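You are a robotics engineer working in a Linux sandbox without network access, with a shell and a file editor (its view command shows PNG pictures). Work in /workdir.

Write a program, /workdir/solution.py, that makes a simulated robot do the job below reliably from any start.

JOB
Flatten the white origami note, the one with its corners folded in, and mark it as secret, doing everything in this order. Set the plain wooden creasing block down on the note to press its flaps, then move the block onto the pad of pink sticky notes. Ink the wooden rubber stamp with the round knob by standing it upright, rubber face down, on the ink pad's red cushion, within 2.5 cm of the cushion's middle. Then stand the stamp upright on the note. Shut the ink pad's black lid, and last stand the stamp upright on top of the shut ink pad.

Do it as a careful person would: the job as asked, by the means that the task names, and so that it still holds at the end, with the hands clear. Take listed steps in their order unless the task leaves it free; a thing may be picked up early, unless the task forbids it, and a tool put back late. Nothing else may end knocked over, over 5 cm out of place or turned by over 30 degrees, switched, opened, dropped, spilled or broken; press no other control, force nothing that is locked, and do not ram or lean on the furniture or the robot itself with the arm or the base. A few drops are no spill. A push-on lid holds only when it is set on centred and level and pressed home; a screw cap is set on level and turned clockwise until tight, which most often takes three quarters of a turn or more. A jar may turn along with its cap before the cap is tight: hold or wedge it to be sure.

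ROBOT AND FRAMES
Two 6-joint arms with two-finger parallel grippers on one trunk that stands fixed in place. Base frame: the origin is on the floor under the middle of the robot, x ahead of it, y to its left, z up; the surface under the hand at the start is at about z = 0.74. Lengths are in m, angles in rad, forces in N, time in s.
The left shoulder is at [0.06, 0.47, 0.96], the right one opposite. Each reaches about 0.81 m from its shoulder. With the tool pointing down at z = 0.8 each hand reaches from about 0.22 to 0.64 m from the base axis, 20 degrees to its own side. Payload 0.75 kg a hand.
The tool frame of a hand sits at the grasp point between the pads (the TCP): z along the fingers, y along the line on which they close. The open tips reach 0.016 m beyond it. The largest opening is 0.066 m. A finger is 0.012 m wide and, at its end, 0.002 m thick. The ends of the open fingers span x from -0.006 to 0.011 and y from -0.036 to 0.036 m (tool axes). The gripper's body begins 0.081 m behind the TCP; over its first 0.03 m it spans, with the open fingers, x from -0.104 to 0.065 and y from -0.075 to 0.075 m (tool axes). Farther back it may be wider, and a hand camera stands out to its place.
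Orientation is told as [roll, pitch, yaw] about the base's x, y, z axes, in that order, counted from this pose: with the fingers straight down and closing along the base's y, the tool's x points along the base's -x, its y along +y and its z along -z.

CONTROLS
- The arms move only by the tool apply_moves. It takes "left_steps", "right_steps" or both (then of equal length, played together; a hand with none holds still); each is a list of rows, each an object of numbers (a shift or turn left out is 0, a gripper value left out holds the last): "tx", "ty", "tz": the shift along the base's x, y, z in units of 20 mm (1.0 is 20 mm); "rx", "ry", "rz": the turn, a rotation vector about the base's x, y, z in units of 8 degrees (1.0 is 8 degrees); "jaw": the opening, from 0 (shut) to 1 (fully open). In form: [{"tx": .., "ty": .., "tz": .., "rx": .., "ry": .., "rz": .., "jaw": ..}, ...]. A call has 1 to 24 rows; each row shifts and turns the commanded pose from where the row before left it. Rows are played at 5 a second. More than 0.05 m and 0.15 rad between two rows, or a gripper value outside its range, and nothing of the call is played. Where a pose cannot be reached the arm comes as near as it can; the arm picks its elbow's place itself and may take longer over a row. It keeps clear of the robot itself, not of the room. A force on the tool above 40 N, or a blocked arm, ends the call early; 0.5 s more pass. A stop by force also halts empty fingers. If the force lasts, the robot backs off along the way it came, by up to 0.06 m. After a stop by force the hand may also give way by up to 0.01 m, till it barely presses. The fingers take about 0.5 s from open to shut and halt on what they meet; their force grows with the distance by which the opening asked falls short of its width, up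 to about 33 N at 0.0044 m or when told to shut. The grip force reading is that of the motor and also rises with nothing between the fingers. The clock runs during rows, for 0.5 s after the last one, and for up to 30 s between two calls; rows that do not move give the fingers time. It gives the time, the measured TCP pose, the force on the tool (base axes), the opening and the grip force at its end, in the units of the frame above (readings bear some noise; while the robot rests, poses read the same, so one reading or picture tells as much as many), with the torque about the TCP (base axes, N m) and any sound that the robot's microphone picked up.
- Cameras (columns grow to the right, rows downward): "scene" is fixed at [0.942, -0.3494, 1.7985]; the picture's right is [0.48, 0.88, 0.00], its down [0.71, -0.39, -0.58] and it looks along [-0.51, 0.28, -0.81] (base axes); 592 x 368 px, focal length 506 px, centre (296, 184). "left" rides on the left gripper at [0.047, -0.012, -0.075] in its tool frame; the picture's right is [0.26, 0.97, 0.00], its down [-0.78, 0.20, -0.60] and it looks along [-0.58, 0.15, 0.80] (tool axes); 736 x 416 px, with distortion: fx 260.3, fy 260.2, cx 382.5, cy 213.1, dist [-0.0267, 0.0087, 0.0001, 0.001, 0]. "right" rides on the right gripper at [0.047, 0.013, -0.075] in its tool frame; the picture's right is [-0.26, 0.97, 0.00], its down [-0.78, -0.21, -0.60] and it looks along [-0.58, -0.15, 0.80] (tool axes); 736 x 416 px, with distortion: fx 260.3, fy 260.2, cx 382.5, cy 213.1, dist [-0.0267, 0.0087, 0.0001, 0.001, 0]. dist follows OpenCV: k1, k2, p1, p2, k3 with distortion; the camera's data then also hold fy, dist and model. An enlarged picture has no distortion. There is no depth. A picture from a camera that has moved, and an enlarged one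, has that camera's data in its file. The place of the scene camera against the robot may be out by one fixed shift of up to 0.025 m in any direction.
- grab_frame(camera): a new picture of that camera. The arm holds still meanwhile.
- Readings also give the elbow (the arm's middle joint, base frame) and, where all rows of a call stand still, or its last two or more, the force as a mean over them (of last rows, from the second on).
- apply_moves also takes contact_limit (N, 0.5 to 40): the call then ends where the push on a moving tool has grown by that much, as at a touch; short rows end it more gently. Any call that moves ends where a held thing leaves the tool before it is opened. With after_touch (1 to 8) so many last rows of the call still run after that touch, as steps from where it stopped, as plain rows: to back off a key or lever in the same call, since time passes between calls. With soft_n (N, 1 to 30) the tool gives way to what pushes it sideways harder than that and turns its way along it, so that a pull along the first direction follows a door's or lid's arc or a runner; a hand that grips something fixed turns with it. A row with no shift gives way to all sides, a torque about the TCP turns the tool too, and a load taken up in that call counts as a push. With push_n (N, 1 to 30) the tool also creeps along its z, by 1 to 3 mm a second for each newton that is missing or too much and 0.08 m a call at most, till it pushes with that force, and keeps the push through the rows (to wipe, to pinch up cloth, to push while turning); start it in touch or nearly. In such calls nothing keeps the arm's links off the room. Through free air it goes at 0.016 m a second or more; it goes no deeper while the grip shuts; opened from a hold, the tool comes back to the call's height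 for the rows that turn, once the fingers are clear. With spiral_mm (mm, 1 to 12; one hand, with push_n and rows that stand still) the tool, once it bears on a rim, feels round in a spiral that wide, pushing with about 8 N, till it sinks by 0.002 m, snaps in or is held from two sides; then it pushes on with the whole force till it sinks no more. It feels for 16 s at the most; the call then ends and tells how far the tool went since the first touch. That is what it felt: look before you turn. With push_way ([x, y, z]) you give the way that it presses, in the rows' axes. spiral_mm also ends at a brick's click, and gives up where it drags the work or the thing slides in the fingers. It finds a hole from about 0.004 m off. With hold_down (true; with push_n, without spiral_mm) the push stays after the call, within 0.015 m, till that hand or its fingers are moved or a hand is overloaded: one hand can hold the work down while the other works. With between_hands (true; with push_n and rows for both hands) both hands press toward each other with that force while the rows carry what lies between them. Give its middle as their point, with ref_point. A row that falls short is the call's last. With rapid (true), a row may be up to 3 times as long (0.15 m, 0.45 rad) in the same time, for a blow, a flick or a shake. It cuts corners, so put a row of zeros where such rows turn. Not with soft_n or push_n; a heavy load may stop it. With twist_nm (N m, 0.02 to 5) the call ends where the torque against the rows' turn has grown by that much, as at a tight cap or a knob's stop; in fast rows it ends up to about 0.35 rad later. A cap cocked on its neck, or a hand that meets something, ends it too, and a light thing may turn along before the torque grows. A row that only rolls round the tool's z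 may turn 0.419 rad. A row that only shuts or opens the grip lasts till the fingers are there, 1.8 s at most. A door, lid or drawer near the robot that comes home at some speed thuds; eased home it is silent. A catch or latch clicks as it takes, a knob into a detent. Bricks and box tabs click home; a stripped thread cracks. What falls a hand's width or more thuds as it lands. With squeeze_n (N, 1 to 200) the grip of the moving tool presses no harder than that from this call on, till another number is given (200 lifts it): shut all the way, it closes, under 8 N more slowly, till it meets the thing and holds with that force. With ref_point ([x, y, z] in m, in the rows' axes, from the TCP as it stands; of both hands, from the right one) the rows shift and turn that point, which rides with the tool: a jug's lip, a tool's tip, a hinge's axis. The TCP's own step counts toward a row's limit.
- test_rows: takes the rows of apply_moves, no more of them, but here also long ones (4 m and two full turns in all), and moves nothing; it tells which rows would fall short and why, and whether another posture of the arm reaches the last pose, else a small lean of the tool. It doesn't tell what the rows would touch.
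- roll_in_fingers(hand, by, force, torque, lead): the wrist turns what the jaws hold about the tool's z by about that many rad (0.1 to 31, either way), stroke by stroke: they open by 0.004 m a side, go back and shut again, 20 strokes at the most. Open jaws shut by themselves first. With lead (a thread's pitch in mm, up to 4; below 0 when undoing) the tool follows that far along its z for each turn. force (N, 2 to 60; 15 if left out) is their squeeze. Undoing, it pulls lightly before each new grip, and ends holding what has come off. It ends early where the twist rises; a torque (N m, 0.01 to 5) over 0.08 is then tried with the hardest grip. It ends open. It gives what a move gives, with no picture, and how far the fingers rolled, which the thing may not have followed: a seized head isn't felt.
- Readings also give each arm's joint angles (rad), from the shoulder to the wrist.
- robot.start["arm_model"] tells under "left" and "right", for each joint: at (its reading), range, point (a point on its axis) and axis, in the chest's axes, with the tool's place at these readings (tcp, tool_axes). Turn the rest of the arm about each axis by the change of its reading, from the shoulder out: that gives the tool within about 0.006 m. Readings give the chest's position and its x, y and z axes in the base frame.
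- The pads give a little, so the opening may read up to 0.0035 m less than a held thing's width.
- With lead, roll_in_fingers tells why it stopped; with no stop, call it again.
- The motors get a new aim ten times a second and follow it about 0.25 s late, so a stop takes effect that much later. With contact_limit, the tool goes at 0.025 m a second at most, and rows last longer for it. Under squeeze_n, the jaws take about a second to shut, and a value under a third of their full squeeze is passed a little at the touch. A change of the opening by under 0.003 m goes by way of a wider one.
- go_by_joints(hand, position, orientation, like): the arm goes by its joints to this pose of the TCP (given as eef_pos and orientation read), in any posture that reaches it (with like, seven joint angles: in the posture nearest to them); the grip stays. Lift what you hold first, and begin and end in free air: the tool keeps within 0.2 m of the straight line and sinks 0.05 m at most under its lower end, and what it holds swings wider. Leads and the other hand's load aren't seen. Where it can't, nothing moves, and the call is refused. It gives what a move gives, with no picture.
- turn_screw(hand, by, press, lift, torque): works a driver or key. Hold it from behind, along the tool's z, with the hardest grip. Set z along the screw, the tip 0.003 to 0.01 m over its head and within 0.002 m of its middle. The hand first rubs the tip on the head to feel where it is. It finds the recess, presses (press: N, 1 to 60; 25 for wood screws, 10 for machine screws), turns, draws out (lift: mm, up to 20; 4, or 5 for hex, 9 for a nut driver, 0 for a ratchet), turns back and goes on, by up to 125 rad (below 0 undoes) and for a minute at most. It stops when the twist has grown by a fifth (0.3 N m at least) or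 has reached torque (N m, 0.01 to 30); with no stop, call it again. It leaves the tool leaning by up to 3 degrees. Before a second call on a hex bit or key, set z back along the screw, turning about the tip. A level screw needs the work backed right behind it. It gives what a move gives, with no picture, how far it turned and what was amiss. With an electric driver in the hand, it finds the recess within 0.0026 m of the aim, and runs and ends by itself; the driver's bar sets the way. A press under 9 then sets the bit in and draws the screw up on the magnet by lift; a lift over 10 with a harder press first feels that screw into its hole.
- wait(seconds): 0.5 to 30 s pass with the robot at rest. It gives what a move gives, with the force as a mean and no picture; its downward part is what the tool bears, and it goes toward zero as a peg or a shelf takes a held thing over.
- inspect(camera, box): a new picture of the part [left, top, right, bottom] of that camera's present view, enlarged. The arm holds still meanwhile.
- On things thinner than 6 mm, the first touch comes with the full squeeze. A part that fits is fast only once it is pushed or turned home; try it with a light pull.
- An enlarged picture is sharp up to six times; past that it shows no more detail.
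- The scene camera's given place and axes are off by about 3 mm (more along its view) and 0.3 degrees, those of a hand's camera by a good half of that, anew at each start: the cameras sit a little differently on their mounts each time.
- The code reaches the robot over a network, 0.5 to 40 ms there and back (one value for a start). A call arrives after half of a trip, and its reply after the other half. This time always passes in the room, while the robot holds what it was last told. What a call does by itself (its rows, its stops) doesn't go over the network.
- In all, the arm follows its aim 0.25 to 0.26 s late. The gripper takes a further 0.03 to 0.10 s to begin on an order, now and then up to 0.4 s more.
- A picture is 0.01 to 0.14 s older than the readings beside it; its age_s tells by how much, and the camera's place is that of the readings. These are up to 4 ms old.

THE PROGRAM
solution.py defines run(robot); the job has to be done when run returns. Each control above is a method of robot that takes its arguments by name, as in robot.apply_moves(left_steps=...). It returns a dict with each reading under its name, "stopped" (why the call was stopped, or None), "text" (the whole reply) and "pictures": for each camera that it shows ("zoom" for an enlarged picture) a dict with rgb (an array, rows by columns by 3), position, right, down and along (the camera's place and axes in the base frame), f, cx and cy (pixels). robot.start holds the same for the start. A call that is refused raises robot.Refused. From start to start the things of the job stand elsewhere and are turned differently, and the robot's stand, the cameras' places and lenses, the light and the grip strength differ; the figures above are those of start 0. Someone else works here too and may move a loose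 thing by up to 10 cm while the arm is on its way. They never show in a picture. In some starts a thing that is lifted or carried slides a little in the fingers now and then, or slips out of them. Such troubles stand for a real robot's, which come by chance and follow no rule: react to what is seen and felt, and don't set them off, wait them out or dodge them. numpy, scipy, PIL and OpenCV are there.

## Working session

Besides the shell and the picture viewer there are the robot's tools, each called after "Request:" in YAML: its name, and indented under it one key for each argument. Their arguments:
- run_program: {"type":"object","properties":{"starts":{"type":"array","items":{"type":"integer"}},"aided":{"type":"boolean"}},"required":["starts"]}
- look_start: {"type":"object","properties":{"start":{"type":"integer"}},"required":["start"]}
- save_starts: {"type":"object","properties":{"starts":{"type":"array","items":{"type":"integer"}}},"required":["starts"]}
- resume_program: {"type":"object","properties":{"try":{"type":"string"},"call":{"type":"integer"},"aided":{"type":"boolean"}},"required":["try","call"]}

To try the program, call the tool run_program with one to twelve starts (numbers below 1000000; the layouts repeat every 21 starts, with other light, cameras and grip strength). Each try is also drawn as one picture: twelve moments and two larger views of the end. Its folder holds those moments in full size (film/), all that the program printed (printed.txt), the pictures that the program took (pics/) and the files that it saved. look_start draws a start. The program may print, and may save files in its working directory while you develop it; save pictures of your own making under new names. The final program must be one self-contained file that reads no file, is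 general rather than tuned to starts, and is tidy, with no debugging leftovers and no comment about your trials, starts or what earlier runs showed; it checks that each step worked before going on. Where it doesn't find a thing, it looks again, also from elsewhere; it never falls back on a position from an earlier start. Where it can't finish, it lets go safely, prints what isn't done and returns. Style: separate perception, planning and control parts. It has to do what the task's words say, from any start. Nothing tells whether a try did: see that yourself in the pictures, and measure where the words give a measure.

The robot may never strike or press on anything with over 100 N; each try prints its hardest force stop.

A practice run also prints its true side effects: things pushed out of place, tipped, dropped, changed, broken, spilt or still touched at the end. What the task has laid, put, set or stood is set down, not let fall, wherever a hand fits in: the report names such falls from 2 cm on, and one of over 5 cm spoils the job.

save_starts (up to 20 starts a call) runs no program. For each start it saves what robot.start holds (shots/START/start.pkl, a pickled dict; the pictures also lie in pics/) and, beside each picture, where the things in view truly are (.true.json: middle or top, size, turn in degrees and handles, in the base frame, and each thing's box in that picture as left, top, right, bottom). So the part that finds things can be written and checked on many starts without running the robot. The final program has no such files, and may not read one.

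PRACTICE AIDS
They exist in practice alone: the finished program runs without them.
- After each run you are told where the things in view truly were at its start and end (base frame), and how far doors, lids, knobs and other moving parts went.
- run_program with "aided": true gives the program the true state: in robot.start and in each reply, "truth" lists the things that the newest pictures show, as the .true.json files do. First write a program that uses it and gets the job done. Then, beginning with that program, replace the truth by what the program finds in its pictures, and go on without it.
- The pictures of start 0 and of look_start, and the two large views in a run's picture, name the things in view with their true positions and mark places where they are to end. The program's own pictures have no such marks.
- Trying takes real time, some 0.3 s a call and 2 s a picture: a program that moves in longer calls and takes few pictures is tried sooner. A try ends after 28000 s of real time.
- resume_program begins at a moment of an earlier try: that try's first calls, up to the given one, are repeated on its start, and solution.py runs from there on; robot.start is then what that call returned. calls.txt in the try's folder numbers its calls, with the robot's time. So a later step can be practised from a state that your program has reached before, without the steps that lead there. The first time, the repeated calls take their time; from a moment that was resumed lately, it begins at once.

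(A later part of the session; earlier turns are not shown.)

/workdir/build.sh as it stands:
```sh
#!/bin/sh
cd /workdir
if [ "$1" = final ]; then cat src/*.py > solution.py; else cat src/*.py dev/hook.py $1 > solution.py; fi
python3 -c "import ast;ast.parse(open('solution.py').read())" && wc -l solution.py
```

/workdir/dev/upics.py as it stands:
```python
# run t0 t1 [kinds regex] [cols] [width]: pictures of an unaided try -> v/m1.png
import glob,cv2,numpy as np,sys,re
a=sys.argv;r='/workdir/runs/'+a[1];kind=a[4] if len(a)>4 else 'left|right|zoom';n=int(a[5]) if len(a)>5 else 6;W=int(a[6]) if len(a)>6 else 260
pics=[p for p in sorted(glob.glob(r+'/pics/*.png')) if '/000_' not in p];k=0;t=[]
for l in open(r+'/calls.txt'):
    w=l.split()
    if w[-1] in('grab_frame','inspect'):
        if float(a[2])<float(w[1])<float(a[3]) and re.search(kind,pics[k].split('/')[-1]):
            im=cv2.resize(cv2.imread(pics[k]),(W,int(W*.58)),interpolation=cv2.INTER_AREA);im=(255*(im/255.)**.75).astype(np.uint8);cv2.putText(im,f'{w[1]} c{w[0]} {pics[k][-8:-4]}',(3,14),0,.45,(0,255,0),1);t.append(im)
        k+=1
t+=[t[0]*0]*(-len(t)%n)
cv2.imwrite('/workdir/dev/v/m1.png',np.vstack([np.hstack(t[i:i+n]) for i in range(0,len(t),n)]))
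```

Request:
run_program:
  starts: [170,171,172,173,174,175,176,177,178,179]

```text
start 170: the program ran to its end; ended at 169 s after 123 calls; force stops 0; side effects: none; picture: runs/057_start170/film.png
truly, at the start (base frame, m): creasing block middle [0.508, -0.272, 0.752], turned 65.0 degrees; folded note middle [0.283, -0.1, 0.744], its own corners [[0.296, -0.068, 0.761], [0.279, -0.134, 0.76], [0.257, -0.237, 0.752], [0.327, 0.033, 0.751]], 58% lying open; sticky notes middle [0.28, 0.154, 0.745], turned 67.0 degrees; rubber stamp middle [0.446, -0.241, 0.777], turned -135.0 degrees; ink pad middle [0.532, -0.008, 0.746], turned -21.0 degrees; ink pad lid middle [0.55, 0.038, 0.784], turned to 100.1 degrees (shut 0.0, open 178.0); pencil middle [0.366, -0.381, 0.827], turned -134.0 degrees; colored pencil middle [0.361, -0.387, 0.826], turned -135.0 degrees; colored pencil middle [0.355, -0.393, 0.827], turned -136.0 degrees; pencil pot middle [0.348, -0.374, 0.788], turned -135.0 degrees; eraser middle [0.319, -0.407, 0.749], turned -79.0 degrees; tape spool middle [0.298, -0.455, 0.784], turned -65.0 degrees; tape roll middle [0.296, -0.451, 0.783], turned -65.0 degrees; tape dispenser middle [0.297, -0.455, 0.768], turned -65.0 degrees
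truly, at the end (base frame, m): creasing block middle [0.28, 0.147, 0.762], turned 67.0 degrees; folded note middle [0.281, -0.098, 0.744], its own corners [[0.294, -0.065, 0.761], [0.277, -0.132, 0.76], [0.255, -0.235, 0.751], [0.324, 0.036, 0.751]], 58% lying open; sticky notes middle [0.278, 0.156, 0.745], turned 68.0 degrees; rubber stamp middle [0.446, -0.241, 0.777], turned -135.0 degrees; ink pad middle [0.532, -0.008, 0.746], turned -21.0 degrees; ink pad lid middle [0.55, 0.038, 0.784], turned to 100.1 degrees (shut 0.0, open 178.0); colored pencil middle [0.355, -0.393, 0.827], turned -136.0 degrees; colored pencil middle [0.361, -0.387, 0.826], turned -135.0 degrees; pencil middle [0.366, -0.381, 0.827], turned -134.0 degrees; pencil pot middle [0.348, -0.374, 0.788], turned -135.0 degrees; tape spool middle [0.298, -0.455, 0.784], turned -65.0 degrees; tape roll middle [0.296, -0.451, 0.783], turned -65.0 degrees; tape dispenser middle [0.297, -0.455, 0.768], turned -65.0 degrees; eraser middle [0.319, -0.407, 0.749], turned -79.0 degrees; used-up tape core middle [0.237, -0.619, 0.749], turned -135.0 degrees; letter sheet middle [0.633, 0.322, 0.74], its own corners [[0.601, 0.495, 0.74], [0.457, 0.335, 0.74], [0.664, 0.148, 0.74], [0.809, 0.308, 0.74]], 100% lying open
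truly, parts that move: ink pad lid turns from 0 (shut) to 178 (open) degrees: 100.1 at the start, 100.1 to 100.1 on the way, 100.1 at the end; crayon case lid turns from 0 (shut) to 115 (open) degrees: -0 at the start, -0 to -0 on the way, -0 at the end
Trying again, as the creasing block has moved.
Trying again, as no hand can take the rubber stamp to the ink pad.
Trying again, as no hand can take the rubber stamp to the ink pad.
Trying again, as no hand can take the rubber stamp to the ink pad.
Trying again, as no hand can take the rubber stamp to the ink pad.
Trying again, as no hand can take the rubber stamp to the ink pad.
Trying again, as no hand can take the rubber stamp to the ink pad.
Trying again, as no hand can take the rubber stamp to the ink pad.
Trying again, as no hand can take the rubber stamp to the ink pad.
Stopped, as too many attempts went wrong. Not done: ink the stamp; stand the stamp on the note; shut the ink pad; stand the stamp on the shut ink pad; check that all has stayed in place.

start 171: the program ran to its end; ended at 279 s after 234 calls; force stops 0; side effects: none; picture: runs/057_start171/film.png
truly, at the start (base frame, m): creasing block middle [0.426, -0.296, 0.752], turned -76.0 degrees; folded note middle [0.319, -0.135, 0.744], its own corners [[0.331, -0.103, 0.761], [0.314, -0.169, 0.76], [0.292, -0.272, 0.752], [0.362, -0.002, 0.751]], 58% lying open; sticky notes middle [0.518, 0.192, 0.745], turned 142.0 degrees; rubber stamp middle [0.626, -0.111, 0.777], turned -135.0 degrees; ink pad middle [0.486, 0.053, 0.746], turned 12.0 degrees; ink pad lid middle [0.475, 0.102, 0.784], turned to 100.1 degrees (shut 0.0, open 178.0); pencil middle [0.402, -0.417, 0.827], turned -134.0 degrees; colored pencil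 middle [0.396, -0.423, 0.826], turned -135.0 degrees; colored pencil middle [0.39, -0.428, 0.827], turned -136.0 degrees; pencil pot middle [0.383, -0.41, 0.788], turned -135.0 degrees; eraser middle [0.354, -0.443, 0.749], turned -79.0 degrees; tape spool middle [0.333, -0.491, 0.784], turned -65.0 degrees; tape roll middle [0.331, -0.487, 0.783], turned -65.0 degrees; tape dispenser middle [0.332, -0.49, 0.768], turned -65.0 degrees; pen cap middle [0.286, -0.486, 0.745], turned 157.0 degrees; black pen middle [0.263, -0.54, 0.745], turned 157.0 degrees
truly, at the end (base frame, m): creasing block middle [0.521, 0.193, 0.762], turned -112.0 degrees; folded note middle [0.326, -0.133, 0.743], its own corners [[0.34, -0.102, 0.761], [0.322, -0.168, 0.76], [0.299, -0.271, 0.751], [0.371, -0.001, 0.75]], 58% lying open; sticky notes middle [0.518, 0.192, 0.745], turned 142.0 degrees; rubber stamp middle [0.485, 0.056, 0.794], turned -122.0 degrees; ink pad middle [0.485, 0.053, 0.746], turned 12.0 degrees; ink pad lid middle [0.485, 0.053, 0.755], turned to -0.0 degrees (shut 0.0, open 178.0); colored pencil middle [0.39, -0.428, 0.827], turned -136.0 degrees; colored pencil middle [0.396, -0.423, 0.826], turned -135.0 degrees; pencil middle [0.402, -0.417, 0.827], turned -134.0 degrees; pencil pot middle [0.383, -0.41, 0.788], turned -135.0 degrees; tape spool middle [0.333, -0.491, 0.784], turned -65.0 degrees; tape roll middle [0.331, -0.487, 0.783], turned -65.0 degrees; eraser middle [0.354, -0.443, 0.749], turned -79.0 degrees; tape dispenser middle [0.332, -0.49, 0.768], turned -65.0 degrees; pen cap middle [0.286, -0.486, 0.745], turned 157.0 degrees; black pen middle [0.263, -0.54, 0.745], turned 157.0 degrees
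truly, parts that move: ink pad lid turns from 0 (shut) to 178 (open) degrees: 100.1 at the start, -0 to 100.2 on the way, -0 at the end; crayon case lid turns from 0 (shut) to 115 (open) degrees: -0 at the start, -0 to -0 on the way, -0 at the end; hole punch lever turns from 0 (shut) to 27 (open) degrees: -0 at the start, -0 to -0 on the way, -0 at the end; embosser lever turns from 0 (shut) to 18 (open) degrees: -0 at the start, -0 to -0 on the way, -0 at the end

start 172: the program ran to its end; ended at 276 s after 243 calls; force stops 0; side effects: none; picture: runs/057_start172/film.png
truly, at the start (base frame, m): creasing block middle [0.495, -0.304, 0.752], turned 77.0 degrees; folded note middle [0.283, -0.1, 0.744], its own corners [[0.296, -0.068, 0.761], [0.279, -0.134, 0.76], [0.257, -0.237, 0.752], [0.327, 0.033, 0.751]], 58% lying open; sticky notes middle [0.25, 0.095, 0.745], turned 8.0 degrees; rubber stamp middle [0.478, -0.222, 0.777], turned -135.0 degrees; ink pad middle [0.432, 0.074, 0.746], turned -102.0 degrees; ink pad lid middle [0.481, 0.064, 0.784], turned to 100.1 degrees (shut 0.0, open 178.0); pencil middle [0.366, -0.381, 0.827], turned -134.0 degrees; colored pencil middle [0.361, -0.387, 0.826], turned -135.0 degrees; colored pencil middle [0.355, -0.393, 0.827], turned -136.0 degrees; pencil pot middle [0.348, -0.374, 0.788], turned -135.0 degrees; eraser middle [0.319, -0.407, 0.749], turned -79.0 degrees; tape spool middle [0.298, -0.455, 0.784], turned -65.0 degrees; tape roll middle [0.296, -0.451, 0.783], turned -65.0 degrees; tape dispenser middle [0.297, -0.455, 0.768], turned -65.0 degrees; pen cap middle [0.251, -0.45, 0.745], turned 157.0 degrees; black pen middle [0.228, -0.505, 0.745], turned 157.0 degrees
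truly, at the end (base frame, m): creasing block middle [0.248, 0.096, 0.762], turned -51.0 degrees; folded note middle [0.27, -0.09, 0.744], its own corners [[0.279, -0.057, 0.761], [0.27, -0.125, 0.76], [0.259, -0.23, 0.752], [0.299, 0.047, 0.751]], 58% lying open; sticky notes middle [0.25, 0.095, 0.745], turned 8.0 degrees; rubber stamp middle [0.435, 0.074, 0.794], turned 168.0 degrees; ink pad middle [0.433, 0.076, 0.746], turned -102.0 degrees; ink pad lid middle [0.432, 0.076, 0.755], turned to -0.0 degrees (shut 0.0, open 178.0); colored pencil middle [0.355, -0.393, 0.827], turned -136.0 degrees; pencil middle [0.366, -0.381, 0.827], turned -134.0 degrees; colored pencil middle [0.361, -0.387, 0.826], turned -135.0 degrees; pencil pot middle [0.348, -0.374, 0.788], turned -135.0 degrees; tape spool middle [0.298, -0.455, 0.784], turned -65.0 degrees; tape roll middle [0.296, -0.451, 0.783], turned -65.0 degrees; tape dispenser middle [0.297, -0.455, 0.768], turned -65.0 degrees; eraser middle [0.319, -0.407, 0.749], turned -79.0 degrees; black pen middle [0.228, -0.505, 0.745], turned 157.0 degrees; used-up tape core middle [0.237, -0.619, 0.749], turned -135.0 degrees
truly, parts that move: ink pad lid turns from 0 (shut) to 178 (open) degrees: 100.1 at the start, -0 to 100.2 on the way, -0 at the end; crayon case lid turns from 0 (shut) to 115 (open) degrees: -0 at the start, -0 to -0 on the way, -0 at the end; hole punch lever turns from 0 (shut) to 27 (open) degrees: -0 at the start, -0 to -0 on the way, -0 at the end

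start 173: the program ran to its end; ended at 266 s after 216 calls; force stops 0; side effects: none; picture: runs/057_start173/film.png
truly, at the start (base frame, m): creasing block middle [0.515, -0.265, 0.752], turned -54.0 degrees; folded note middle [0.283, -0.17, 0.744], its own corners [[0.296, -0.138, 0.761], [0.279, -0.205, 0.76], [0.257, -0.308, 0.752], [0.327, -0.037, 0.751]], 58% lying open; sticky notes middle [0.325, 0.089, 0.745], turned -174.0 degrees; rubber stamp middle [0.502, -0.157, 0.777], turned -135.0 degrees; ink pad middle [0.471, -0.013, 0.746], turned -148.0 degrees; ink pad lid middle [0.498, -0.055, 0.784], turned to 100.1 degrees (shut 0.0, open 178.0); pencil middle [0.366, -0.452, 0.827], turned -134.0 degrees; colored pencil middle [0.361, -0.458, 0.826], turned -135.0 degrees; colored pencil middle [0.355, -0.464, 0.827], turned -136.0 degrees; pencil pot middle [0.348, -0.445, 0.788], turned -135.0 degrees; letter sheet middle [0.633, 0.251, 0.74], its own corners [[0.601, 0.425, 0.74], [0.457, 0.264, 0.74], [0.664, 0.077, 0.74], [0.809, 0.238, 0.74]], 100% lying open; eraser middle [0.319, -0.478, 0.749], turned -79.0 degrees; tape spool middle [0.298, -0.526, 0.784], turned -65.0 degrees; tape roll middle [0.296, -0.522, 0.783], turned -65.0 degrees; tape dispenser middle [0.297, -0.525, 0.768], turned -65.0 degrees; pen cap middle [0.251, -0.521, 0.745], turned 157.0 degrees
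truly, at the end (base frame, m): creasing block middle [0.32, 0.088, 0.762], turned 111.0 degrees; folded note middle [0.273, -0.17, 0.743], its own corners [[0.285, -0.138, 0.761], [0.269, -0.204, 0.76], [0.247, -0.307, 0.751], [0.315, -0.037, 0.751]], 59% lying open; sticky notes middle [0.325, 0.089, 0.745], turned -174.0 degrees; rubber stamp middle [0.466, -0.011, 0.794], turned -163.0 degrees; ink pad middle [0.471, -0.01, 0.746], turned -148.0 degrees; ink pad lid middle [0.47, -0.01, 0.755], turned to -0.0 degrees (shut 0.0, open 178.0); pencil middle [0.366, -0.452, 0.827], turned -134.0 degrees; colored pencil middle [0.355, -0.464, 0.827], turned -136.0 degrees; colored pencil middle [0.361, -0.458, 0.826], turned -135.0 degrees; pencil pot middle [0.348, -0.445, 0.788], turned -135.0 degrees; tape spool middle [0.298, -0.526, 0.784], turned -65.0 degrees; tape roll middle [0.296, -0.522, 0.783], turned -65.0 degrees; eraser middle [0.319, -0.478, 0.749], turned -79.0 degrees; tape dispenser middle [0.297, -0.525, 0.768], turned -65.0 degrees; black pen middle [0.228, -0.575, 0.745], turned 157.0 degrees; letter sheet middle [0.633, 0.251, 0.74], its own corners [[0.601, 0.425, 0.74], [0.457, 0.264, 0.74], [0.664, 0.077, 0.74], [0.809, 0.238, 0.74]], 100% lying open
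truly, parts that move: ink pad lid turns from 0 (shut) to 178 (open) degrees: 100.1 at the start, -0 to 100.3 on the way, -0 at the end; crayon case lid turns from 0 (shut) to 115 (open) degrees: -0 at the start, -0 to -0 on the way, -0 at the end; hole punch lever turns from 0 (shut) to 27 (open) degrees: -0 at the start, -0 to -0 on the way, -0 at the end

start 174: the program ran to its end; ended at 283 s after 264 calls; force stops 0; side effects: none; picture: runs/057_start174/film.png
truly, at the start (base frame, m): creasing block middle [0.289, -0.309, 0.752], turned 62.0 degrees; folded note middle [0.283, -0.1, 0.744], its own corners [[0.296, -0.067, 0.761], [0.279, -0.134, 0.76], [0.257, -0.237, 0.752], [0.327, 0.033, 0.751]], 58% lying open; sticky notes middle [0.434, 0.215, 0.745], turned 34.0 degrees; rubber stamp middle [0.499, -0.085, 0.777], turned -135.0 degrees; ink pad middle [0.591, 0.054, 0.746], turned -62.0 degrees; ink pad lid middle [0.636, 0.077, 0.784], turned to 100.1 degrees (shut 0.0, open 178.0); pencil middle [0.367, -0.381, 0.827], turned -134.0 degrees; colored pencil middle [0.361, -0.387, 0.826], turned -135.0 degrees; colored pencil middle [0.355, -0.393, 0.827], turned -136.0 degrees; pencil pot middle [0.348, -0.374, 0.788], turned -135.0 degrees; eraser middle [0.319, -0.407, 0.749], turned -79.0 degrees; tape spool middle [0.298, -0.455, 0.784], turned -65.0 degrees; tape roll middle [0.296, -0.451, 0.783], turned -65.0 degrees; tape dispenser middle [0.297, -0.455, 0.768], turned -65.0 degrees; pen cap middle [0.251, -0.45, 0.745], turned 157.0 degrees; letter sheet middle [0.633, 0.322, 0.74], its own corners [[0.601, 0.496, 0.74], [0.457, 0.335, 0.74], [0.664, 0.148, 0.74], [0.809, 0.309, 0.74]], 100% lying open
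truly, at the end (base frame, m): creasing block middle [0.439, 0.217, 0.762], turned 80.0 degrees; folded note middle [0.31, -0.096, 0.743], its own corners [[0.325, -0.065, 0.761], [0.304, -0.13, 0.76], [0.275, -0.232, 0.751], [0.361, 0.034, 0.751]], 59% lying open; sticky notes middle [0.434, 0.215, 0.745], turned 34.0 degrees; rubber stamp middle [0.589, 0.05, 0.794], turned 176.0 degrees; ink pad middle [0.594, 0.05, 0.746], turned -62.0 degrees; ink pad lid middle [0.593, 0.05, 0.755], turned to -0.0 degrees (shut 0.0, open 178.0); colored pencil middle [0.355, -0.393, 0.827], turned -136.0 degrees; colored pencil middle [0.361, -0.387, 0.826], turned -135.0 degrees; pencil middle [0.367, -0.381, 0.827], turned -134.0 degrees; pencil pot middle [0.348, -0.374, 0.788], turned -135.0 degrees; tape spool middle [0.298, -0.455, 0.784], turned -65.0 degrees; tape roll middle [0.296, -0.451, 0.783], turned -65.0 degrees; tape dispenser middle [0.297, -0.455, 0.768], turned -65.0 degrees; eraser middle [0.319, -0.407, 0.749], turned -79.0 degrees; black pen middle [0.228, -0.504, 0.745], turned 157.0 degrees; used-up tape core middle [0.237, -0.619, 0.749], turned -135.0 degrees
truly, parts that move: ink pad lid turns from 0 (shut) to 178 (open) degrees: 100.1 at the start, -0 to 100.2 on the way, -0 at the end; crayon case lid turns from 0 (shut) to 115 (open) degrees: -0 at the start, -0 to -0 on the way, -0 at the end; hole punch lever turns from 0 (shut) to 27 (open) degrees: -0 at the start, -0 to -0 on the way, -0 at the end; embosser lever turns from 0 (shut) to 18 (open) degrees: -0 at the start, -0 to -0 on the way, -0 at the end

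start 175: the program ran to its end; ended at 281 s after 234 calls; force stops 0; side effects: none; picture: runs/057_start175/film.png
truly, at the start (base frame, m): creasing block middle [0.38, -0.315, 0.752], turned 137.0 degrees; folded note middle [0.283, -0.17, 0.744], its own corners [[0.296, -0.138, 0.761], [0.279, -0.205, 0.76], [0.257, -0.308, 0.752], [0.327, -0.037, 0.751]], 58% lying open; sticky notes middle [0.416, 0.134, 0.745], turned 121.0 degrees; rubber stamp middle [0.527, -0.1, 0.777], turned -135.0 degrees; ink pad middle [0.486, 0.016, 0.746], turned 44.0 degrees; ink pad lid middle [0.452, 0.052, 0.784], turned to 100.1 degrees (shut 0.0, open 178.0); pencil middle [0.366, -0.452, 0.827], turned -134.0 degrees; colored pencil middle [0.361, -0.458, 0.826], turned -135.0 degrees; colored pencil middle [0.355, -0.464, 0.827], turned -136.0 degrees; pencil pot middle [0.348, -0.445, 0.788], turned -135.0 degrees; eraser middle [0.319, -0.478, 0.749], turned -79.0 degrees; tape spool middle [0.298, -0.526, 0.784], turned -65.0 degrees; tape roll middle [0.296, -0.522, 0.783], turned -65.0 degrees; letter sheet middle [0.633, 0.251, 0.74], its own corners [[0.601, 0.425, 0.74], [0.457, 0.264, 0.74], [0.664, 0.077, 0.74], [0.809, 0.238, 0.74]], 100% lying open; tape dispenser middle [0.297, -0.525, 0.768], turned -65.0 degrees; black pen middle [0.228, -0.575, 0.745], turned 157.0 degrees
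truly, at the end (base frame, m): creasing block middle [0.416, 0.133, 0.762], turned 74.0 degrees; folded note middle [0.303, -0.166, 0.743], its own corners [[0.322, -0.137, 0.761], [0.291, -0.198, 0.76], [0.247, -0.294, 0.751], [0.374, -0.046, 0.75]], 58% lying open; sticky notes middle [0.416, 0.134, 0.745], turned 121.0 degrees; rubber stamp middle [0.481, 0.006, 0.794], turned 46.0 degrees; ink pad middle [0.487, 0.015, 0.746], turned 44.0 degrees; ink pad lid middle [0.487, 0.014, 0.755], turned to -0.0 degrees (shut 0.0, open 178.0); pencil middle [0.366, -0.452, 0.827], turned -134.0 degrees; colored pencil middle [0.355, -0.464, 0.827], turned -136.0 degrees; colored pencil middle [0.361, -0.458, 0.826], turned -135.0 degrees; pencil pot middle [0.348, -0.445, 0.788], turned -135.0 degrees; tape spool middle [0.298, -0.526, 0.784], turned -65.0 degrees; tape roll middle [0.296, -0.522, 0.783], turned -65.0 degrees; eraser middle [0.319, -0.478, 0.749], turned -79.0 degrees; tape dispenser middle [0.297, -0.525, 0.768], turned -65.0 degrees; black pen middle [0.228, -0.575, 0.745], turned 157.0 degrees; used-up tape core middle [0.237, -0.689, 0.749], turned -135.0 degrees
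truly, parts that move: ink pad lid turns from 0 (shut) to 178 (open) degrees: 100.1 at the start, -0 to 100.3 on the way, -0 at the end; crayon case lid turns from 0 (shut) to 115 (open) degrees: -0 at the start, -0 to -0 on the way, -0 at the end; hole punch lever turns from 0 (shut) to 27 (open) degrees: -0 at the start, -0 to -0 on the way, -0 at the end

start 176: the program ran to its end; ended at 260 s after 244 calls; force stops 0; side effects: none; picture: runs/057_start176/film.png
truly, at the start (base frame, m): creasing block middle [0.604, -0.154, 0.752], turned -97.0 degrees; folded note middle [0.421, -0.12, 0.744], its own corners [[0.407, -0.088, 0.761], [0.442, -0.147, 0.76], [0.499, -0.236, 0.752], [0.357, 0.005, 0.751]], 58% lying open; sticky notes middle [0.277, -0.009, 0.745], turned -178.0 degrees; rubber stamp middle [0.572, 0.116, 0.777], turned -90.0 degrees; ink pad middle [0.496, 0.206, 0.746], turned 89.0 degrees; ink pad lid middle [0.446, 0.207, 0.784], turned to 100.1 degrees (shut 0.0, open 178.0); index card middle [0.39, -0.615, 0.74], its own corners [[0.348, -0.554, 0.74], [0.357, -0.681, 0.74], [0.432, -0.676, 0.74], [0.423, -0.549, 0.74]], 100% lying open; index card middle [0.385, -0.76, 0.74], its own corners [[0.35, -0.695, 0.74], [0.344, -0.821, 0.74], [0.42, -0.825, 0.74], [0.426, -0.699, 0.74]], 100% lying open; letter sheet middle [0.37, 0.425, 0.74], its own corners [[0.225, 0.525, 0.74], [0.236, 0.31, 0.74], [0.515, 0.325, 0.74], [0.504, 0.54, 0.74]], 100% lying open; eraser middle [0.48, -0.79, 0.746], turned -20.0 degrees; paste brush middle [0.57, -0.72, 0.745], turned -28.0 degrees; sketch pad middle [0.445, -0.925, 0.746], turned -88.0 degrees; ruler middle [0.572, 0.445, 0.741], turned -88.0 degrees; hole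 punch lever middle [0.698, 0.4, 0.795], turned to -0.0 degrees (shut 0.0, open 27.0)
truly, at the end (base frame, m): creasing block middle [0.277, -0.011, 0.762], turned -56.0 degrees; folded note middle [0.418, -0.118, 0.743], its own corners [[0.404, -0.087, 0.761], [0.44, -0.145, 0.76], [0.5, -0.232, 0.751], [0.351, 0.004, 0.751]], 58% lying open; sticky notes middle [0.277, -0.009, 0.745], turned -178.0 degrees; rubber stamp middle [0.5, 0.204, 0.794], turned -178.0 degrees; ink pad middle [0.498, 0.206, 0.746], turned 89.0 degrees; ink pad lid middle [0.498, 0.206, 0.755], turned to -0.0 degrees (shut 0.0, open 178.0); letter sheet middle [0.37, 0.425, 0.74], its own corners [[0.225, 0.525, 0.74], [0.236, 0.31, 0.74], [0.515, 0.325, 0.74], [0.504, 0.54, 0.74]], 100% lying open; index card middle [0.39, -0.615, 0.74], its own corners [[0.348, -0.554, 0.74], [0.357, -0.681, 0.74], [0.432, -0.676, 0.74], [0.423, -0.549, 0.74]], 100% lying open; index card middle [0.385, -0.76, 0.74], its own corners [[0.35, -0.695, 0.74], [0.344, -0.821, 0.74], [0.42, -0.825, 0.74], [0.426, -0.699, 0.74]], 100% lying open; ruler middle [0.572, 0.445, 0.741], turned -88.0 degrees; eraser middle [0.48, -0.79, 0.746], turned -20.0 degrees; origami square middle [0.305, 0.67, 0.74], its own corners [[0.237, 0.751, 0.74], [0.224, 0.602, 0.74], [0.373, 0.589, 0.74], [0.386, 0.738, 0.74]], 100% lying open; paste brush middle [0.57, -0.72, 0.745], turned -28.0 degrees; origami square middle [0.48, 0.685, 0.74], its own corners [[0.396, 0.75, 0.74], [0.415, 0.601, 0.74], [0.564, 0.62, 0.74], [0.545, 0.769, 0.74]], 100% lying open; hole punch lever middle [0.698, 0.4, 0.795], turned to -0.0 degrees (shut 0.0, open 27.0); embosser lever middle [0.694, 0.544, 0.788], turned to -0.0 degrees (shut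 0.0, open 18.0)
truly, parts that move: ink pad lid turns from 0 (shut) to 178 (open) degrees: 100.1 at the start, -0 to 100.2 on the way, -0 at the end; hole punch lever turns from 0 (shut) to 27 (open) degrees: -0 at the start, -0 to -0 on the way, -0 at the end; embosser lever turns from 0 (shut) to 18 (open) degrees: -0 at the start, -0 to -0 on the way, -0 at the end; crayon case lid turns from 0 (shut) to 115 (open) degrees: -0 at the start, -0 to -0 on the way, -0 at the end

start 177: the program ran to its end; ended at 267 s after 235 calls; force stops 0; side effects: none; picture: runs/057_start177/film.png
truly, at the start (base frame, m): creasing block middle [0.475, -0.304, 0.752], turned -73.0 degrees; folded note middle [0.283, -0.1, 0.744], its own corners [[0.296, -0.067, 0.761], [0.279, -0.134, 0.76], [0.257, -0.237, 0.752], [0.327, 0.033, 0.751]], 58% lying open; sticky notes middle [0.319, 0.19, 0.745], turned 111.0 degrees; rubber stamp middle [0.501, -0.032, 0.777], turned -135.0 degrees; ink pad middle [0.474, 0.086, 0.746], turned -40.0 degrees; ink pad lid middle [0.506, 0.125, 0.784], turned to 100.1 degrees (shut 0.0, open 178.0); pencil middle [0.367, -0.381, 0.827], turned -134.0 degrees; colored pencil middle [0.361, -0.387, 0.826], turned -135.0 degrees; colored pencil middle [0.355, -0.393, 0.827], turned -136.0 degrees; pencil pot middle [0.348, -0.374, 0.788], turned -135.0 degrees; eraser middle [0.319, -0.407, 0.749], turned -79.0 degrees; tape spool middle [0.298, -0.455, 0.784], turned -65.0 degrees; tape roll middle [0.296, -0.451, 0.783], turned -65.0 degrees; tape dispenser middle [0.297, -0.455, 0.768], turned -65.0 degrees; pen cap middle [0.251, -0.45, 0.745], turned 157.0 degrees; black pen middle [0.228, -0.504, 0.745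], turned 157.0 degrees
truly, at the end (base frame, m): creasing block middle [0.32, 0.184, 0.762], turned -115.0 degrees; folded note middle [0.287, -0.099, 0.743], its own corners [[0.299, -0.067, 0.761], [0.283, -0.134, 0.76], [0.261, -0.237, 0.751], [0.33, 0.034, 0.751]], 59% lying open; sticky notes middle [0.319, 0.19, 0.745], turned 111.0 degrees; rubber stamp middle [0.473, 0.091, 0.794], turned -41.0 degrees; ink pad middle [0.474, 0.085, 0.746], turned -40.0 degrees; ink pad lid middle [0.474, 0.085, 0.755], turned to -0.0 degrees (shut 0.0, open 178.0); colored pencil middle [0.355, -0.393, 0.827], turned -136.0 degrees; colored pencil middle [0.361, -0.387, 0.826], turned -135.0 degrees; pencil middle [0.367, -0.381, 0.827], turned -134.0 degrees; tape spool middle [0.298, -0.455, 0.784], turned -65.0 degrees; tape roll middle [0.296, -0.451, 0.783], turned -65.0 degrees; tape dispenser middle [0.297, -0.455, 0.768], turned -65.0 degrees; pencil pot middle [0.348, -0.374, 0.788], turned -135.0 degrees; eraser middle [0.319, -0.407, 0.749], turned -79.0 degrees; pen cap middle [0.251, -0.45, 0.745], turned 157.0 degrees; black pen middle [0.228, -0.504, 0.745], turned 157.0 degrees
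truly, parts that move: ink pad lid turns from 0 (shut) to 178 (open) degrees: 100.1 at the start, -0 to 100.2 on the way, -0 at the end

start 178: the program ran to its end; ended at 272 s after 222 calls; force stops 0; side effects: none; picture: runs/057_start178/film.png
truly, at the start (base frame, m): creasing block middle [0.371, -0.31, 0.752], turned 120.0 degrees; folded note middle [0.248, -0.135, 0.744], its own corners [[0.261, -0.103, 0.761], [0.244, -0.169, 0.76], [0.221, -0.272, 0.752], [0.291, -0.002, 0.751]], 58% lying open; sticky notes middle [0.381, 0.08, 0.745], turned 55.0 degrees; rubber stamp middle [0.537, -0.18, 0.777], turned -135.0 degrees; ink pad middle [0.492, -0.051, 0.746], turned -7.0 degrees; ink pad lid middle [0.499, -0.001, 0.784], turned to 100.1 degrees (shut 0.0, open 178.0); pencil middle [0.331, -0.417, 0.827], turned -134.0 degrees; colored pencil middle [0.326, -0.422, 0.826], turned -135.0 degrees; colored pencil middle [0.32, -0.428, 0.827], turned -136.0 degrees; pencil pot middle [0.313, -0.409, 0.788], turned -135.0 degrees; eraser middle [0.283, -0.443, 0.749], turned -79.0 degrees; tape spool middle [0.263, -0.491, 0.784], turned -65.0 degrees; tape roll middle [0.261, -0.487, 0.783], turned -65.0 degrees; tape dispenser middle [0.262, -0.49, 0.768], turned -65.0 degrees; pen cap middle [0.215, -0.486, 0.745], turned 157.0 degrees; black pen middle [0.192, -0.54, 0.745], turned 157.0 degrees
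truly, at the end (base frame, m): creasing block middle [0.382, 0.078, 0.762], turned -156.0 degrees; folded note middle [0.264, -0.143, 0.743], its own corners [[0.279, -0.112, 0.761], [0.256, -0.176, 0.76], [0.225, -0.277, 0.751], [0.319, -0.014, 0.751]], 58% lying open; sticky notes middle [0.381, 0.08, 0.745], turned 55.0 degrees; rubber stamp middle [0.493, -0.051, 0.794], turned -7.0 degrees; ink pad middle [0.495, -0.051, 0.746], turned -7.0 degrees; ink pad lid middle [0.495, -0.051, 0.755], turned to -0.0 degrees (shut 0.0, open 178.0); pencil middle [0.331, -0.417, 0.827], turned -134.0 degrees; colored pencil middle [0.32, -0.428, 0.827], turned -136.0 degrees; colored pencil middle [0.326, -0.422, 0.826], turned -135.0 degrees; pencil pot middle [0.313, -0.409, 0.788], turned -135.0 degrees; tape spool middle [0.263, -0.491, 0.784], turned -65.0 degrees; tape roll middle [0.261, -0.487, 0.783], turned -65.0 degrees; eraser middle [0.283, -0.443, 0.749], turned -79.0 degrees; tape dispenser middle [0.262, -0.49, 0.768], turned -65.0 degrees; pen cap middle [0.215, -0.486, 0.745], turned 157.0 degrees; black pen middle [0.192, -0.54, 0.745], turned 157.0 degrees
truly, parts that move: ink pad lid turns from 0 (shut) to 178 (open) degrees: 100.1 at the start, -0 to 100.2 on the way, -0 at the end; crayon case lid turns from 0 (shut) to 115 (open) degrees: -0 at the start, -0 to -0 on the way, -0 at the end; hole punch lever turns from 0 (shut) to 27 (open) degrees: -0 at the start, -0 to -0 on the way, -0 at the end
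Trying again, as the creasing block has moved.

start 179: the program ran to its end; ended at 293 s after 249 calls; force stops 0; side effects: none; picture: runs/057_start179/film.png
truly, at the start (base frame, m): creasing block middle [0.342, -0.338, 0.752], turned -61.0 degrees; folded note middle [0.248, -0.135, 0.744], its own corners [[0.261, -0.103, 0.761], [0.244, -0.169, 0.76], [0.221, -0.272, 0.752], [0.291, -0.002, 0.751]], 58% lying open; sticky notes middle [0.31, 0.154, 0.745], turned -66.0 degrees; rubber stamp middle [0.549, -0.24, 0.777], turned -135.0 degrees; ink pad middle [0.499, 0.047, 0.746], turned 164.0 degrees; ink pad lid middle [0.485, -0.001, 0.784], turned to 100.1 degrees (shut 0.0, open 178.0); pencil middle [0.331, -0.417, 0.827], turned -134.0 degrees; colored pencil middle [0.325, -0.423, 0.826], turned -135.0 degrees; colored pencil middle [0.32, -0.428, 0.827], turned -136.0 degrees; pencil pot middle [0.312, -0.41, 0.788], turned -135.0 degrees; eraser middle [0.283, -0.443, 0.749], turned -79.0 degrees; tape spool middle [0.263, -0.491, 0.784], turned -65.0 degrees; tape roll middle [0.261, -0.487, 0.783], turned -65.0 degrees; tape dispenser middle [0.262, -0.49, 0.768], turned -65.0 degrees; letter sheet middle [0.598, 0.286, 0.74], its own corners [[0.566, 0.46, 0.74], [0.421, 0.3, 0.74], [0.629, 0.113, 0.74], [0.774, 0.273, 0.74]], 100% lying open; black pen middle [0.192, -0.54, 0.745], turned 157.0 degrees
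truly, at the end (base frame, m): creasing block middle [0.309, 0.154, 0.762], turned 71.0 degrees; folded note middle [0.248, -0.128, 0.744], its own corners [[0.26, -0.095, 0.761], [0.244, -0.162, 0.76], [0.222, -0.265, 0.751], [0.29, 0.006, 0.751]], 58% lying open; sticky notes middle [0.31, 0.154, 0.745], turned -66.0 degrees; rubber stamp middle [0.502, 0.05, 0.794], turned -16.0 degrees; ink pad middle [0.501, 0.048, 0.746], turned 164.0 degrees; ink pad lid middle [0.502, 0.049, 0.755], turned to -0.0 degrees (shut 0.0, open 178.0); pencil middle [0.331, -0.417, 0.827], turned -134.0 degrees; colored pencil middle [0.32, -0.428, 0.827], turned -136.0 degrees; colored pencil middle [0.325, -0.423, 0.826], turned -135.0 degrees; pencil pot middle [0.312, -0.41, 0.788], turned -135.0 degrees; tape spool middle [0.263, -0.491, 0.784], turned -65.0 degrees; tape roll middle [0.261, -0.487, 0.783], turned -65.0 degrees; eraser middle [0.283, -0.443, 0.749], turned -79.0 degrees; tape dispenser middle [0.262, -0.49, 0.768], turned -65.0 degrees; black pen middle [0.192, -0.54, 0.745], turned 157.0 degrees; used-up tape core middle [0.202, -0.654, 0.749], turned -135.0 degrees
truly, parts that move: ink pad lid turns from 0 (shut) to 178 (open) degrees: 100.1 at the start, -0 to 100.2 on the way, -0 at the end; crayon case lid turns from 0 (shut) to 115 (open) degrees: -0 at the start, -0 to -0 on the way, -0 at the end; hole punch lever turns from 0 (shut) to 27 (open) degrees: -0 at the start, -0 to -0 on the way, -0 at the end; embosser lever turns from 0 (shut) to 18 (open) degrees: -0 at the start, -0 to -0 on the way, -0 at the end
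Trying again, as the creasing block has moved.
```

```bash
cd /workdir; ./build.sh; cd dev; export OPENBLAS_NUM_THREADS=1; python3 upics.py 057_start170 0 60 'left|right|zoom' 6 240
```

```text
2063 solution.py
```

View /workdir/dev/v/m1.png

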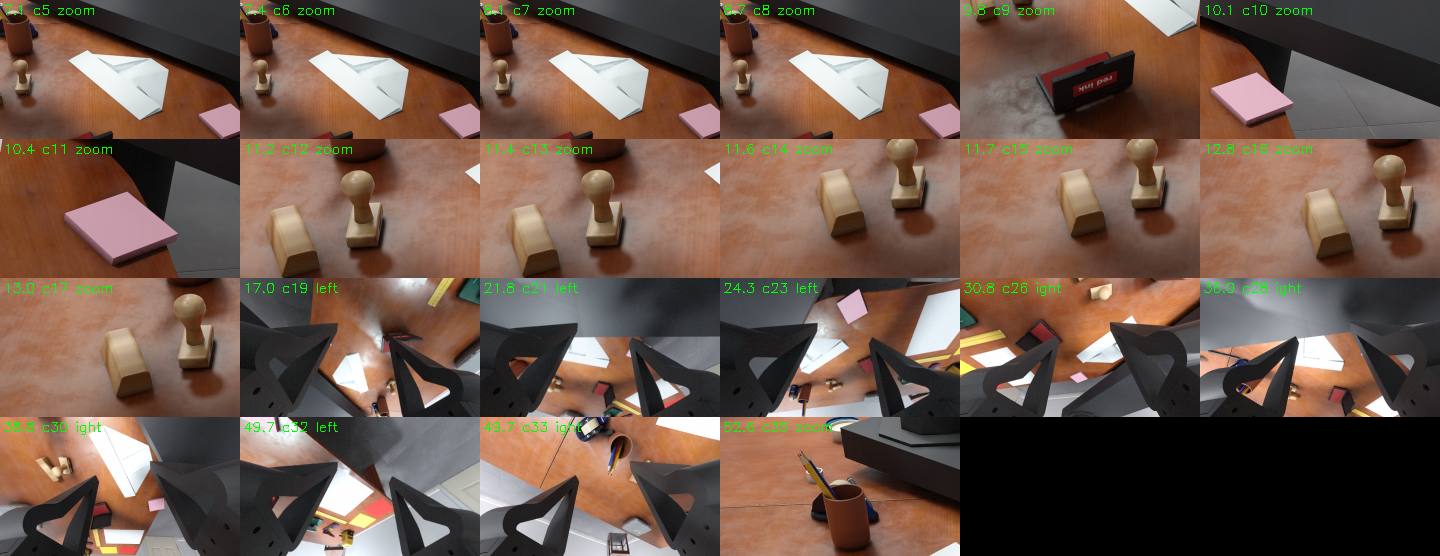

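Request:
run_program:
  starts: [170]
  aided: true

```text
start 170: the program ran to its end; ended at 148 s after 112 calls; force stops 0; side effects: none; picture: runs/058_start170/film.png
truly, at the start (base frame, m): creasing block middle [0.508, -0.272, 0.752], turned 65.0 degrees; folded note middle [0.283, -0.1, 0.744], its own corners [[0.296, -0.068, 0.761], [0.279, -0.134, 0.76], [0.257, -0.237, 0.752], [0.327, 0.033, 0.751]], 58% lying open; sticky notes middle [0.28, 0.154, 0.745], turned 67.0 degrees; rubber stamp middle [0.446, -0.241, 0.777], turned -135.0 degrees; ink pad middle [0.532, -0.008, 0.746], turned -21.0 degrees; ink pad lid middle [0.55, 0.038, 0.784], turned to 100.1 degrees (shut 0.0, open 178.0); pencil middle [0.366, -0.381, 0.827], turned -134.0 degrees; colored pencil middle [0.361, -0.387, 0.826], turned -135.0 degrees; colored pencil middle [0.355, -0.393, 0.827], turned -136.0 degrees; pencil pot middle [0.348, -0.374, 0.788], turned -135.0 degrees; eraser middle [0.319, -0.407, 0.749], turned -79.0 degrees; tape spool middle [0.298, -0.455, 0.784], turned -65.0 degrees; tape roll middle [0.296, -0.451, 0.783], turned -65.0 degrees; tape dispenser middle [0.297, -0.455, 0.768], turned -65.0 degrees
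truly, at the end (base frame, m): creasing block middle [0.281, 0.164, 0.762], turned 67.0 degrees; folded note middle [0.284, -0.1, 0.744], its own corners [[0.296, -0.068, 0.761], [0.28, -0.134, 0.76], [0.259, -0.238, 0.751], [0.325, 0.033, 0.751]], 58% lying open; sticky notes middle [0.28, 0.154, 0.745], turned 67.0 degrees; rubber stamp middle [0.446, -0.241, 0.777], turned -135.0 degrees; ink pad middle [0.532, -0.008, 0.746], turned -21.0 degrees; ink pad lid middle [0.55, 0.038, 0.784], turned to 100.1 degrees (shut 0.0, open 178.0); colored pencil middle [0.355, -0.393, 0.827], turned -136.0 degrees; colored pencil middle [0.361, -0.387, 0.826], turned -135.0 degrees; pencil middle [0.366, -0.381, 0.827], turned -134.0 degrees; pencil pot middle [0.348, -0.374, 0.788], turned -135.0 degrees; tape spool middle [0.298, -0.455, 0.784], turned -65.0 degrees; tape roll middle [0.296, -0.451, 0.783], turned -65.0 degrees; tape dispenser middle [0.297, -0.455, 0.768], turned -65.0 degrees; eraser middle [0.319, -0.407, 0.749], turned -79.0 degrees; pen cap middle [0.251, -0.45, 0.745], turned 157.0 degrees; black pen middle [0.228, -0.505, 0.745], turned 157.0 degrees
truly, parts that move: ink pad lid turns from 0 (shut) to 178 (open) degrees: 100.1 at the start, 100.1 to 100.1 on the way, 100.1 at the end; crayon case lid turns from 0 (shut) to 115 (open) degrees: -0 at the start, -0 to -0 on the way, -0 at the end
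Trying again, as no hand can take the rubber stamp to the ink pad.
Trying again, as no hand can take the rubber stamp to the ink pad.
Trying again, as no hand can take the rubber stamp to the ink pad.
Trying again, as no hand can take the rubber stamp to the ink pad.
Trying again, as no hand can take the rubber stamp to the ink pad.
Trying again, as no hand can take the rubber stamp to the ink pad.
Trying again, as no hand can take the rubber stamp to the ink pad.
Trying again, as no hand can take the rubber stamp to the ink pad.
Stopped, as too many attempts went wrong. Not done: ink the stamp; stand the stamp on the note; shut the ink pad; stand the stamp on the shut ink pad; check that all has stayed in place.
```

```bash
cd /workdir; grep -v " mv \| jaw " runs/058_start170/trace.txt | cut -c1-330 | head -70
```

```text
   5.2 c5 p3    search_at (3, 'sceneZ')  note 0.87 (s0.80 f0.78 v0.99) err [-1.9, 23.8, -0.0] yaw -0 lean 0/None   
   5.2 c6 p4    search_at (4, 'sceneZ')  note 0.87 (s0.80 f0.78 v0.99) err [-2.0, 23.8, -0.0] yaw -0 lean 0/None   
   5.2 c7 p5    search_at (5, 'sceneZ')  note 0.87 (s0.80 f0.78 v0.99) err [-2.0, 23.8, -0.0] yaw -0 lean 0/None   
   5.2 c8 p6    search_at (6, 'sceneZ')  note 0.87 (s0.80 f0.78 v0.99) err [-2.0, 23.8, -0.0] yaw -0 lean 0/None   
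   5.2 c9 p7    search_at (7, 'sceneZ') k pad 0.90 (s0.83 f0.76 v0.99) err [-2.1, 22.0, -0.0] yaw -1 lean 0/0   
   5.2 c10 p8    search_at (8, 'sceneZ') k pad 1.03 (s1.00 f0.96 v0.34) err [-429.7, 272.1, -0.0] yaw -69 lean 0/0   
   5.2 c11 p9    search_at (9, 'sceneZ') notes 1.01 (s0.93 f0.84 v0.99) err [-0.6, 20.3, -0.0] yaw -0 lean 0/0   
   5.2 c12 p10    search_at (10, 'sceneZ') stamp 0.87 (s0.81 f0.57 v0.99) err [-2.9, 25.3, -0.0] yaw 1 lean 0/0   
   5.2 c13 p11    search_at (11, 'sceneZ') stamp 0.86 (s0.81 f0.57 v0.99) err [-2.9, 25.3, -0.0] yaw 1 lean 0/0   
   5.2 c14 p12    search_at (12, 'sceneZ') stamp 0.58 (s0.52 f0.57 v0.99) err [75.2, 26.8, -0.0] yaw 24 lean 0/0   UNSURE
   5.2 c15 p13    search_at (13, 'sceneZ') stamp 0.58 (s0.52 f0.60 v0.99) err [76.0, 27.3, 0.0] yaw 23 lean 0/0   UNSURE
   5.2 c16 p14    search_at (14, 'sceneZ') block 0.91 (s0.85 f0.58 v0.99) err [-3.6, 25.2, -0.0] yaw -0 lean 0/0   
   5.2 c17 p15    search_at (15, 'sceneZ') block 0.92 (s0.86 f0.58 v0.99) err [-3.5, 25.3, -0.0] yaw -0 lean 0/0   
   5.2 c18 p16    search_at (16, 'sceneZ') block 0.16 (s0.20 f0.24 v0.99) err [-292.9, -301.0, 0.0] yaw -176 lean 0/0   UNSURE
   5.2 c19 p17    search_at (17, 'sceneZ') block 0.15 (s0.19 f0.24 v0.99) err [-295.9, -299.2, -0.0] yaw -171 lean 0/0   UNSURE
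  37.7 c32 p23 CAL [0.69 0.67] {'left': [-2.0, 0.6, 0.4, 4.8, -2.5, 2.0], 'right': [-0.6, 0.6, -0.9, 1.1, 1.3, -7.6]} [-12.9, -3.8, 0.2, 3.8, -4.8, 4.1] 8s ['err [-0.4, 2.9, -0.0] yaw -0 lean 0/None', 'err [-427.3, 266.9, -0.0] yaw -69 lean 0/0', 'err [2.4, 2.2, -0.0] yaw -0 lean 0/0', 'err [-0.5, 1.1, -0.0] yaw 0 lean 0/0', 'er
  47.8 c37 p27 POT [2.0, 9.0] [60, 31, -4, -10, 4, 48, 64, 65]
  47.8 c37 p27 CONS rubber stamp err [-0.5, 1.1, -0.0] yaw 0 lean 0/0 False 0s
  47.8 c37 p27 CONS creasing block err [-0.2, 0.7, -0.0] yaw 0 lean 0/0 False 0s
  47.8 c38 p28 PLAN creasing block -> folded note right cost 4.7 tilt 31 side -10 x0 
  57.2 c40 p29    track (29, 'right') block 1.09 (s1.00 f0.93 v0.99) err [-1.2, 2.5, -1.5] yaw 0 lean 0/0   
  58.8 c42 p30    track (30, 'right') block 1.09 (s1.00 f0.95 v0.99) err [-1.2, 3.1, -2.4] yaw 0 lean 0/0   
  61.8 c45 p31    track (31, 'right') block 1.09 (s1.00 f0.92 v0.99) err [-0.7, 3.3, -2.6] yaw 0 lean 0/0   
  64.5 c47 p31 GRIP 29.1
  66.2 c49 p32    find_in_hand (32, 'right') block 0.82 (s0.78 f0.74 v0.56) err [-0.7, 2.8, 3.1] yaw 2 lean 7/16  d [0.6, 0.7, 4.3] [2.8, -5.5, 1.2] 
  71.5 c51 p33    find_in_hand (33, 'right') block 0.83 (s0.79 f0.64 v0.58) err [-0.7, 7.4, 7.4] yaw 2 lean 2/16  d [-1.2, 0.7, 1.4] [1.8, 1.0, 0.8] 
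  71.5 c53 p35    track (34, 'right')  note 0.88 (s0.84 f0.88 v0.36) err [-4.7, 5.3, -0.5] yaw -1 lean 0/None   
  73.0 c54 p35 LETGO true underside [(-2.5, 15)]
  77.0 c56 p35 MOVED creasing block [0.0, 0.0, -13.0] apply_moves
  82.0 c60 p36    track (36, 'right') block 1.09 (s1.00 f0.91 v0.99) err [-2.9, 6.6, -1.6] yaw -0 lean 0/0   
  82.0 c62 p38    track (37, 'right')  note 0.80 (s0.73 f0.95 v0.69) err [-2.0, 5.9, -0.5] yaw 0 lean 0/None   
  82.0 c63 p39 PLAN creasing block -> sticky notes left cost 0.6 tilt 20 side 0 x0 
  98.6 c66 p40    track (40, 'left') block 1.03 (s0.95 f0.91 v0.85) err [-1.0, -3.7, -9.3] yaw 0 lean 1/0   
 100.3 c68 p41    track (41, 'left') block 1.07 (s0.98 f0.93 v0.93) err [-0.6, -7.6, -7.8] yaw -0 lean 0/0   
 103.2 c71 p42    track (42, 'left') block 0.94 (s0.86 f0.75 v0.99) err [-0.5, -7.1, -3.0] yaw 0 lean 0/0   
 106.9 c74 p42 GRIP 30.5
 108.6 c76 p43    find_in_hand (43, 'left') block 1.02 (s0.96 f0.77 v0.77) err [0.3, -6.1, -1.3] yaw 0 lean 3/6  d [2.4, 3.5, 2.6] [0.8, 2.7, -1.4] 
 112.7 c78 p44    find_in_hand (44, 'left') block 1.06 (s0.99 f0.91 v0.77) err [-1.4, -6.4, -1.6] yaw 1 lean 2/6  d [1.1, -0.1, 2.4] [-0.2, -1.5, -0.2] 
 112.7 c79 p45    track (45, 'left') notes 1.05 (s1.00 f0.92 v0.55) err [0.7, 3.8, -1.5] yaw 0 lean 0/0   
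 122.8 c88 p45    borne at [0.2, 0.3, -6.3]
 129.3 c93 p46    track (46, 'left') block 0.99 (s0.96 f0.94 v0.35) err [0.6, 1.4, -3.8] yaw -0 lean 0/0   
 129.3 c94 p47    track (47, 'left') notes 1.03 (s0.98 f0.95 v0.50) err [0.6, 3.0, -1.5] yaw 0 lean 0/0   
 129.3 c96 p49 PRINT Trying again, as no hand can take the rubber stamp to the ink pad.
 129.3 c98 p51 PRINT Trying again, as no hand can take the rubber stamp to the ink pad.
 129.3 c100 p53 PRINT Trying again, as no hand can take the rubber stamp to the ink pad.
 129.3 c102 p55 PRINT Trying again, as no hand can take the rubber stamp to the ink pad.
 129.3 c104 p57 PRINT Trying again, as no hand can take the rubber stamp to the ink pad.
 129.3 c106 p59 PRINT Trying again, as no hand can take the rubber stamp to the ink pad.
 129.3 c108 p61 PRINT Trying again, as no hand can take the rubber stamp to the ink pad.
 129.3 c110 p63 PRINT Trying again, as no hand can take the rubber stamp to the ink pad.
 129.3 c110 p63 PRINT Stopped, as too many attempts went wrong. Not done: ink the stamp; stand the stamp on the note; shut the ink pad; stand the stamp on the shut ink pad; check that all has stayed in place.
 148.1 c112 p63 END cpu 43 261 MB
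```

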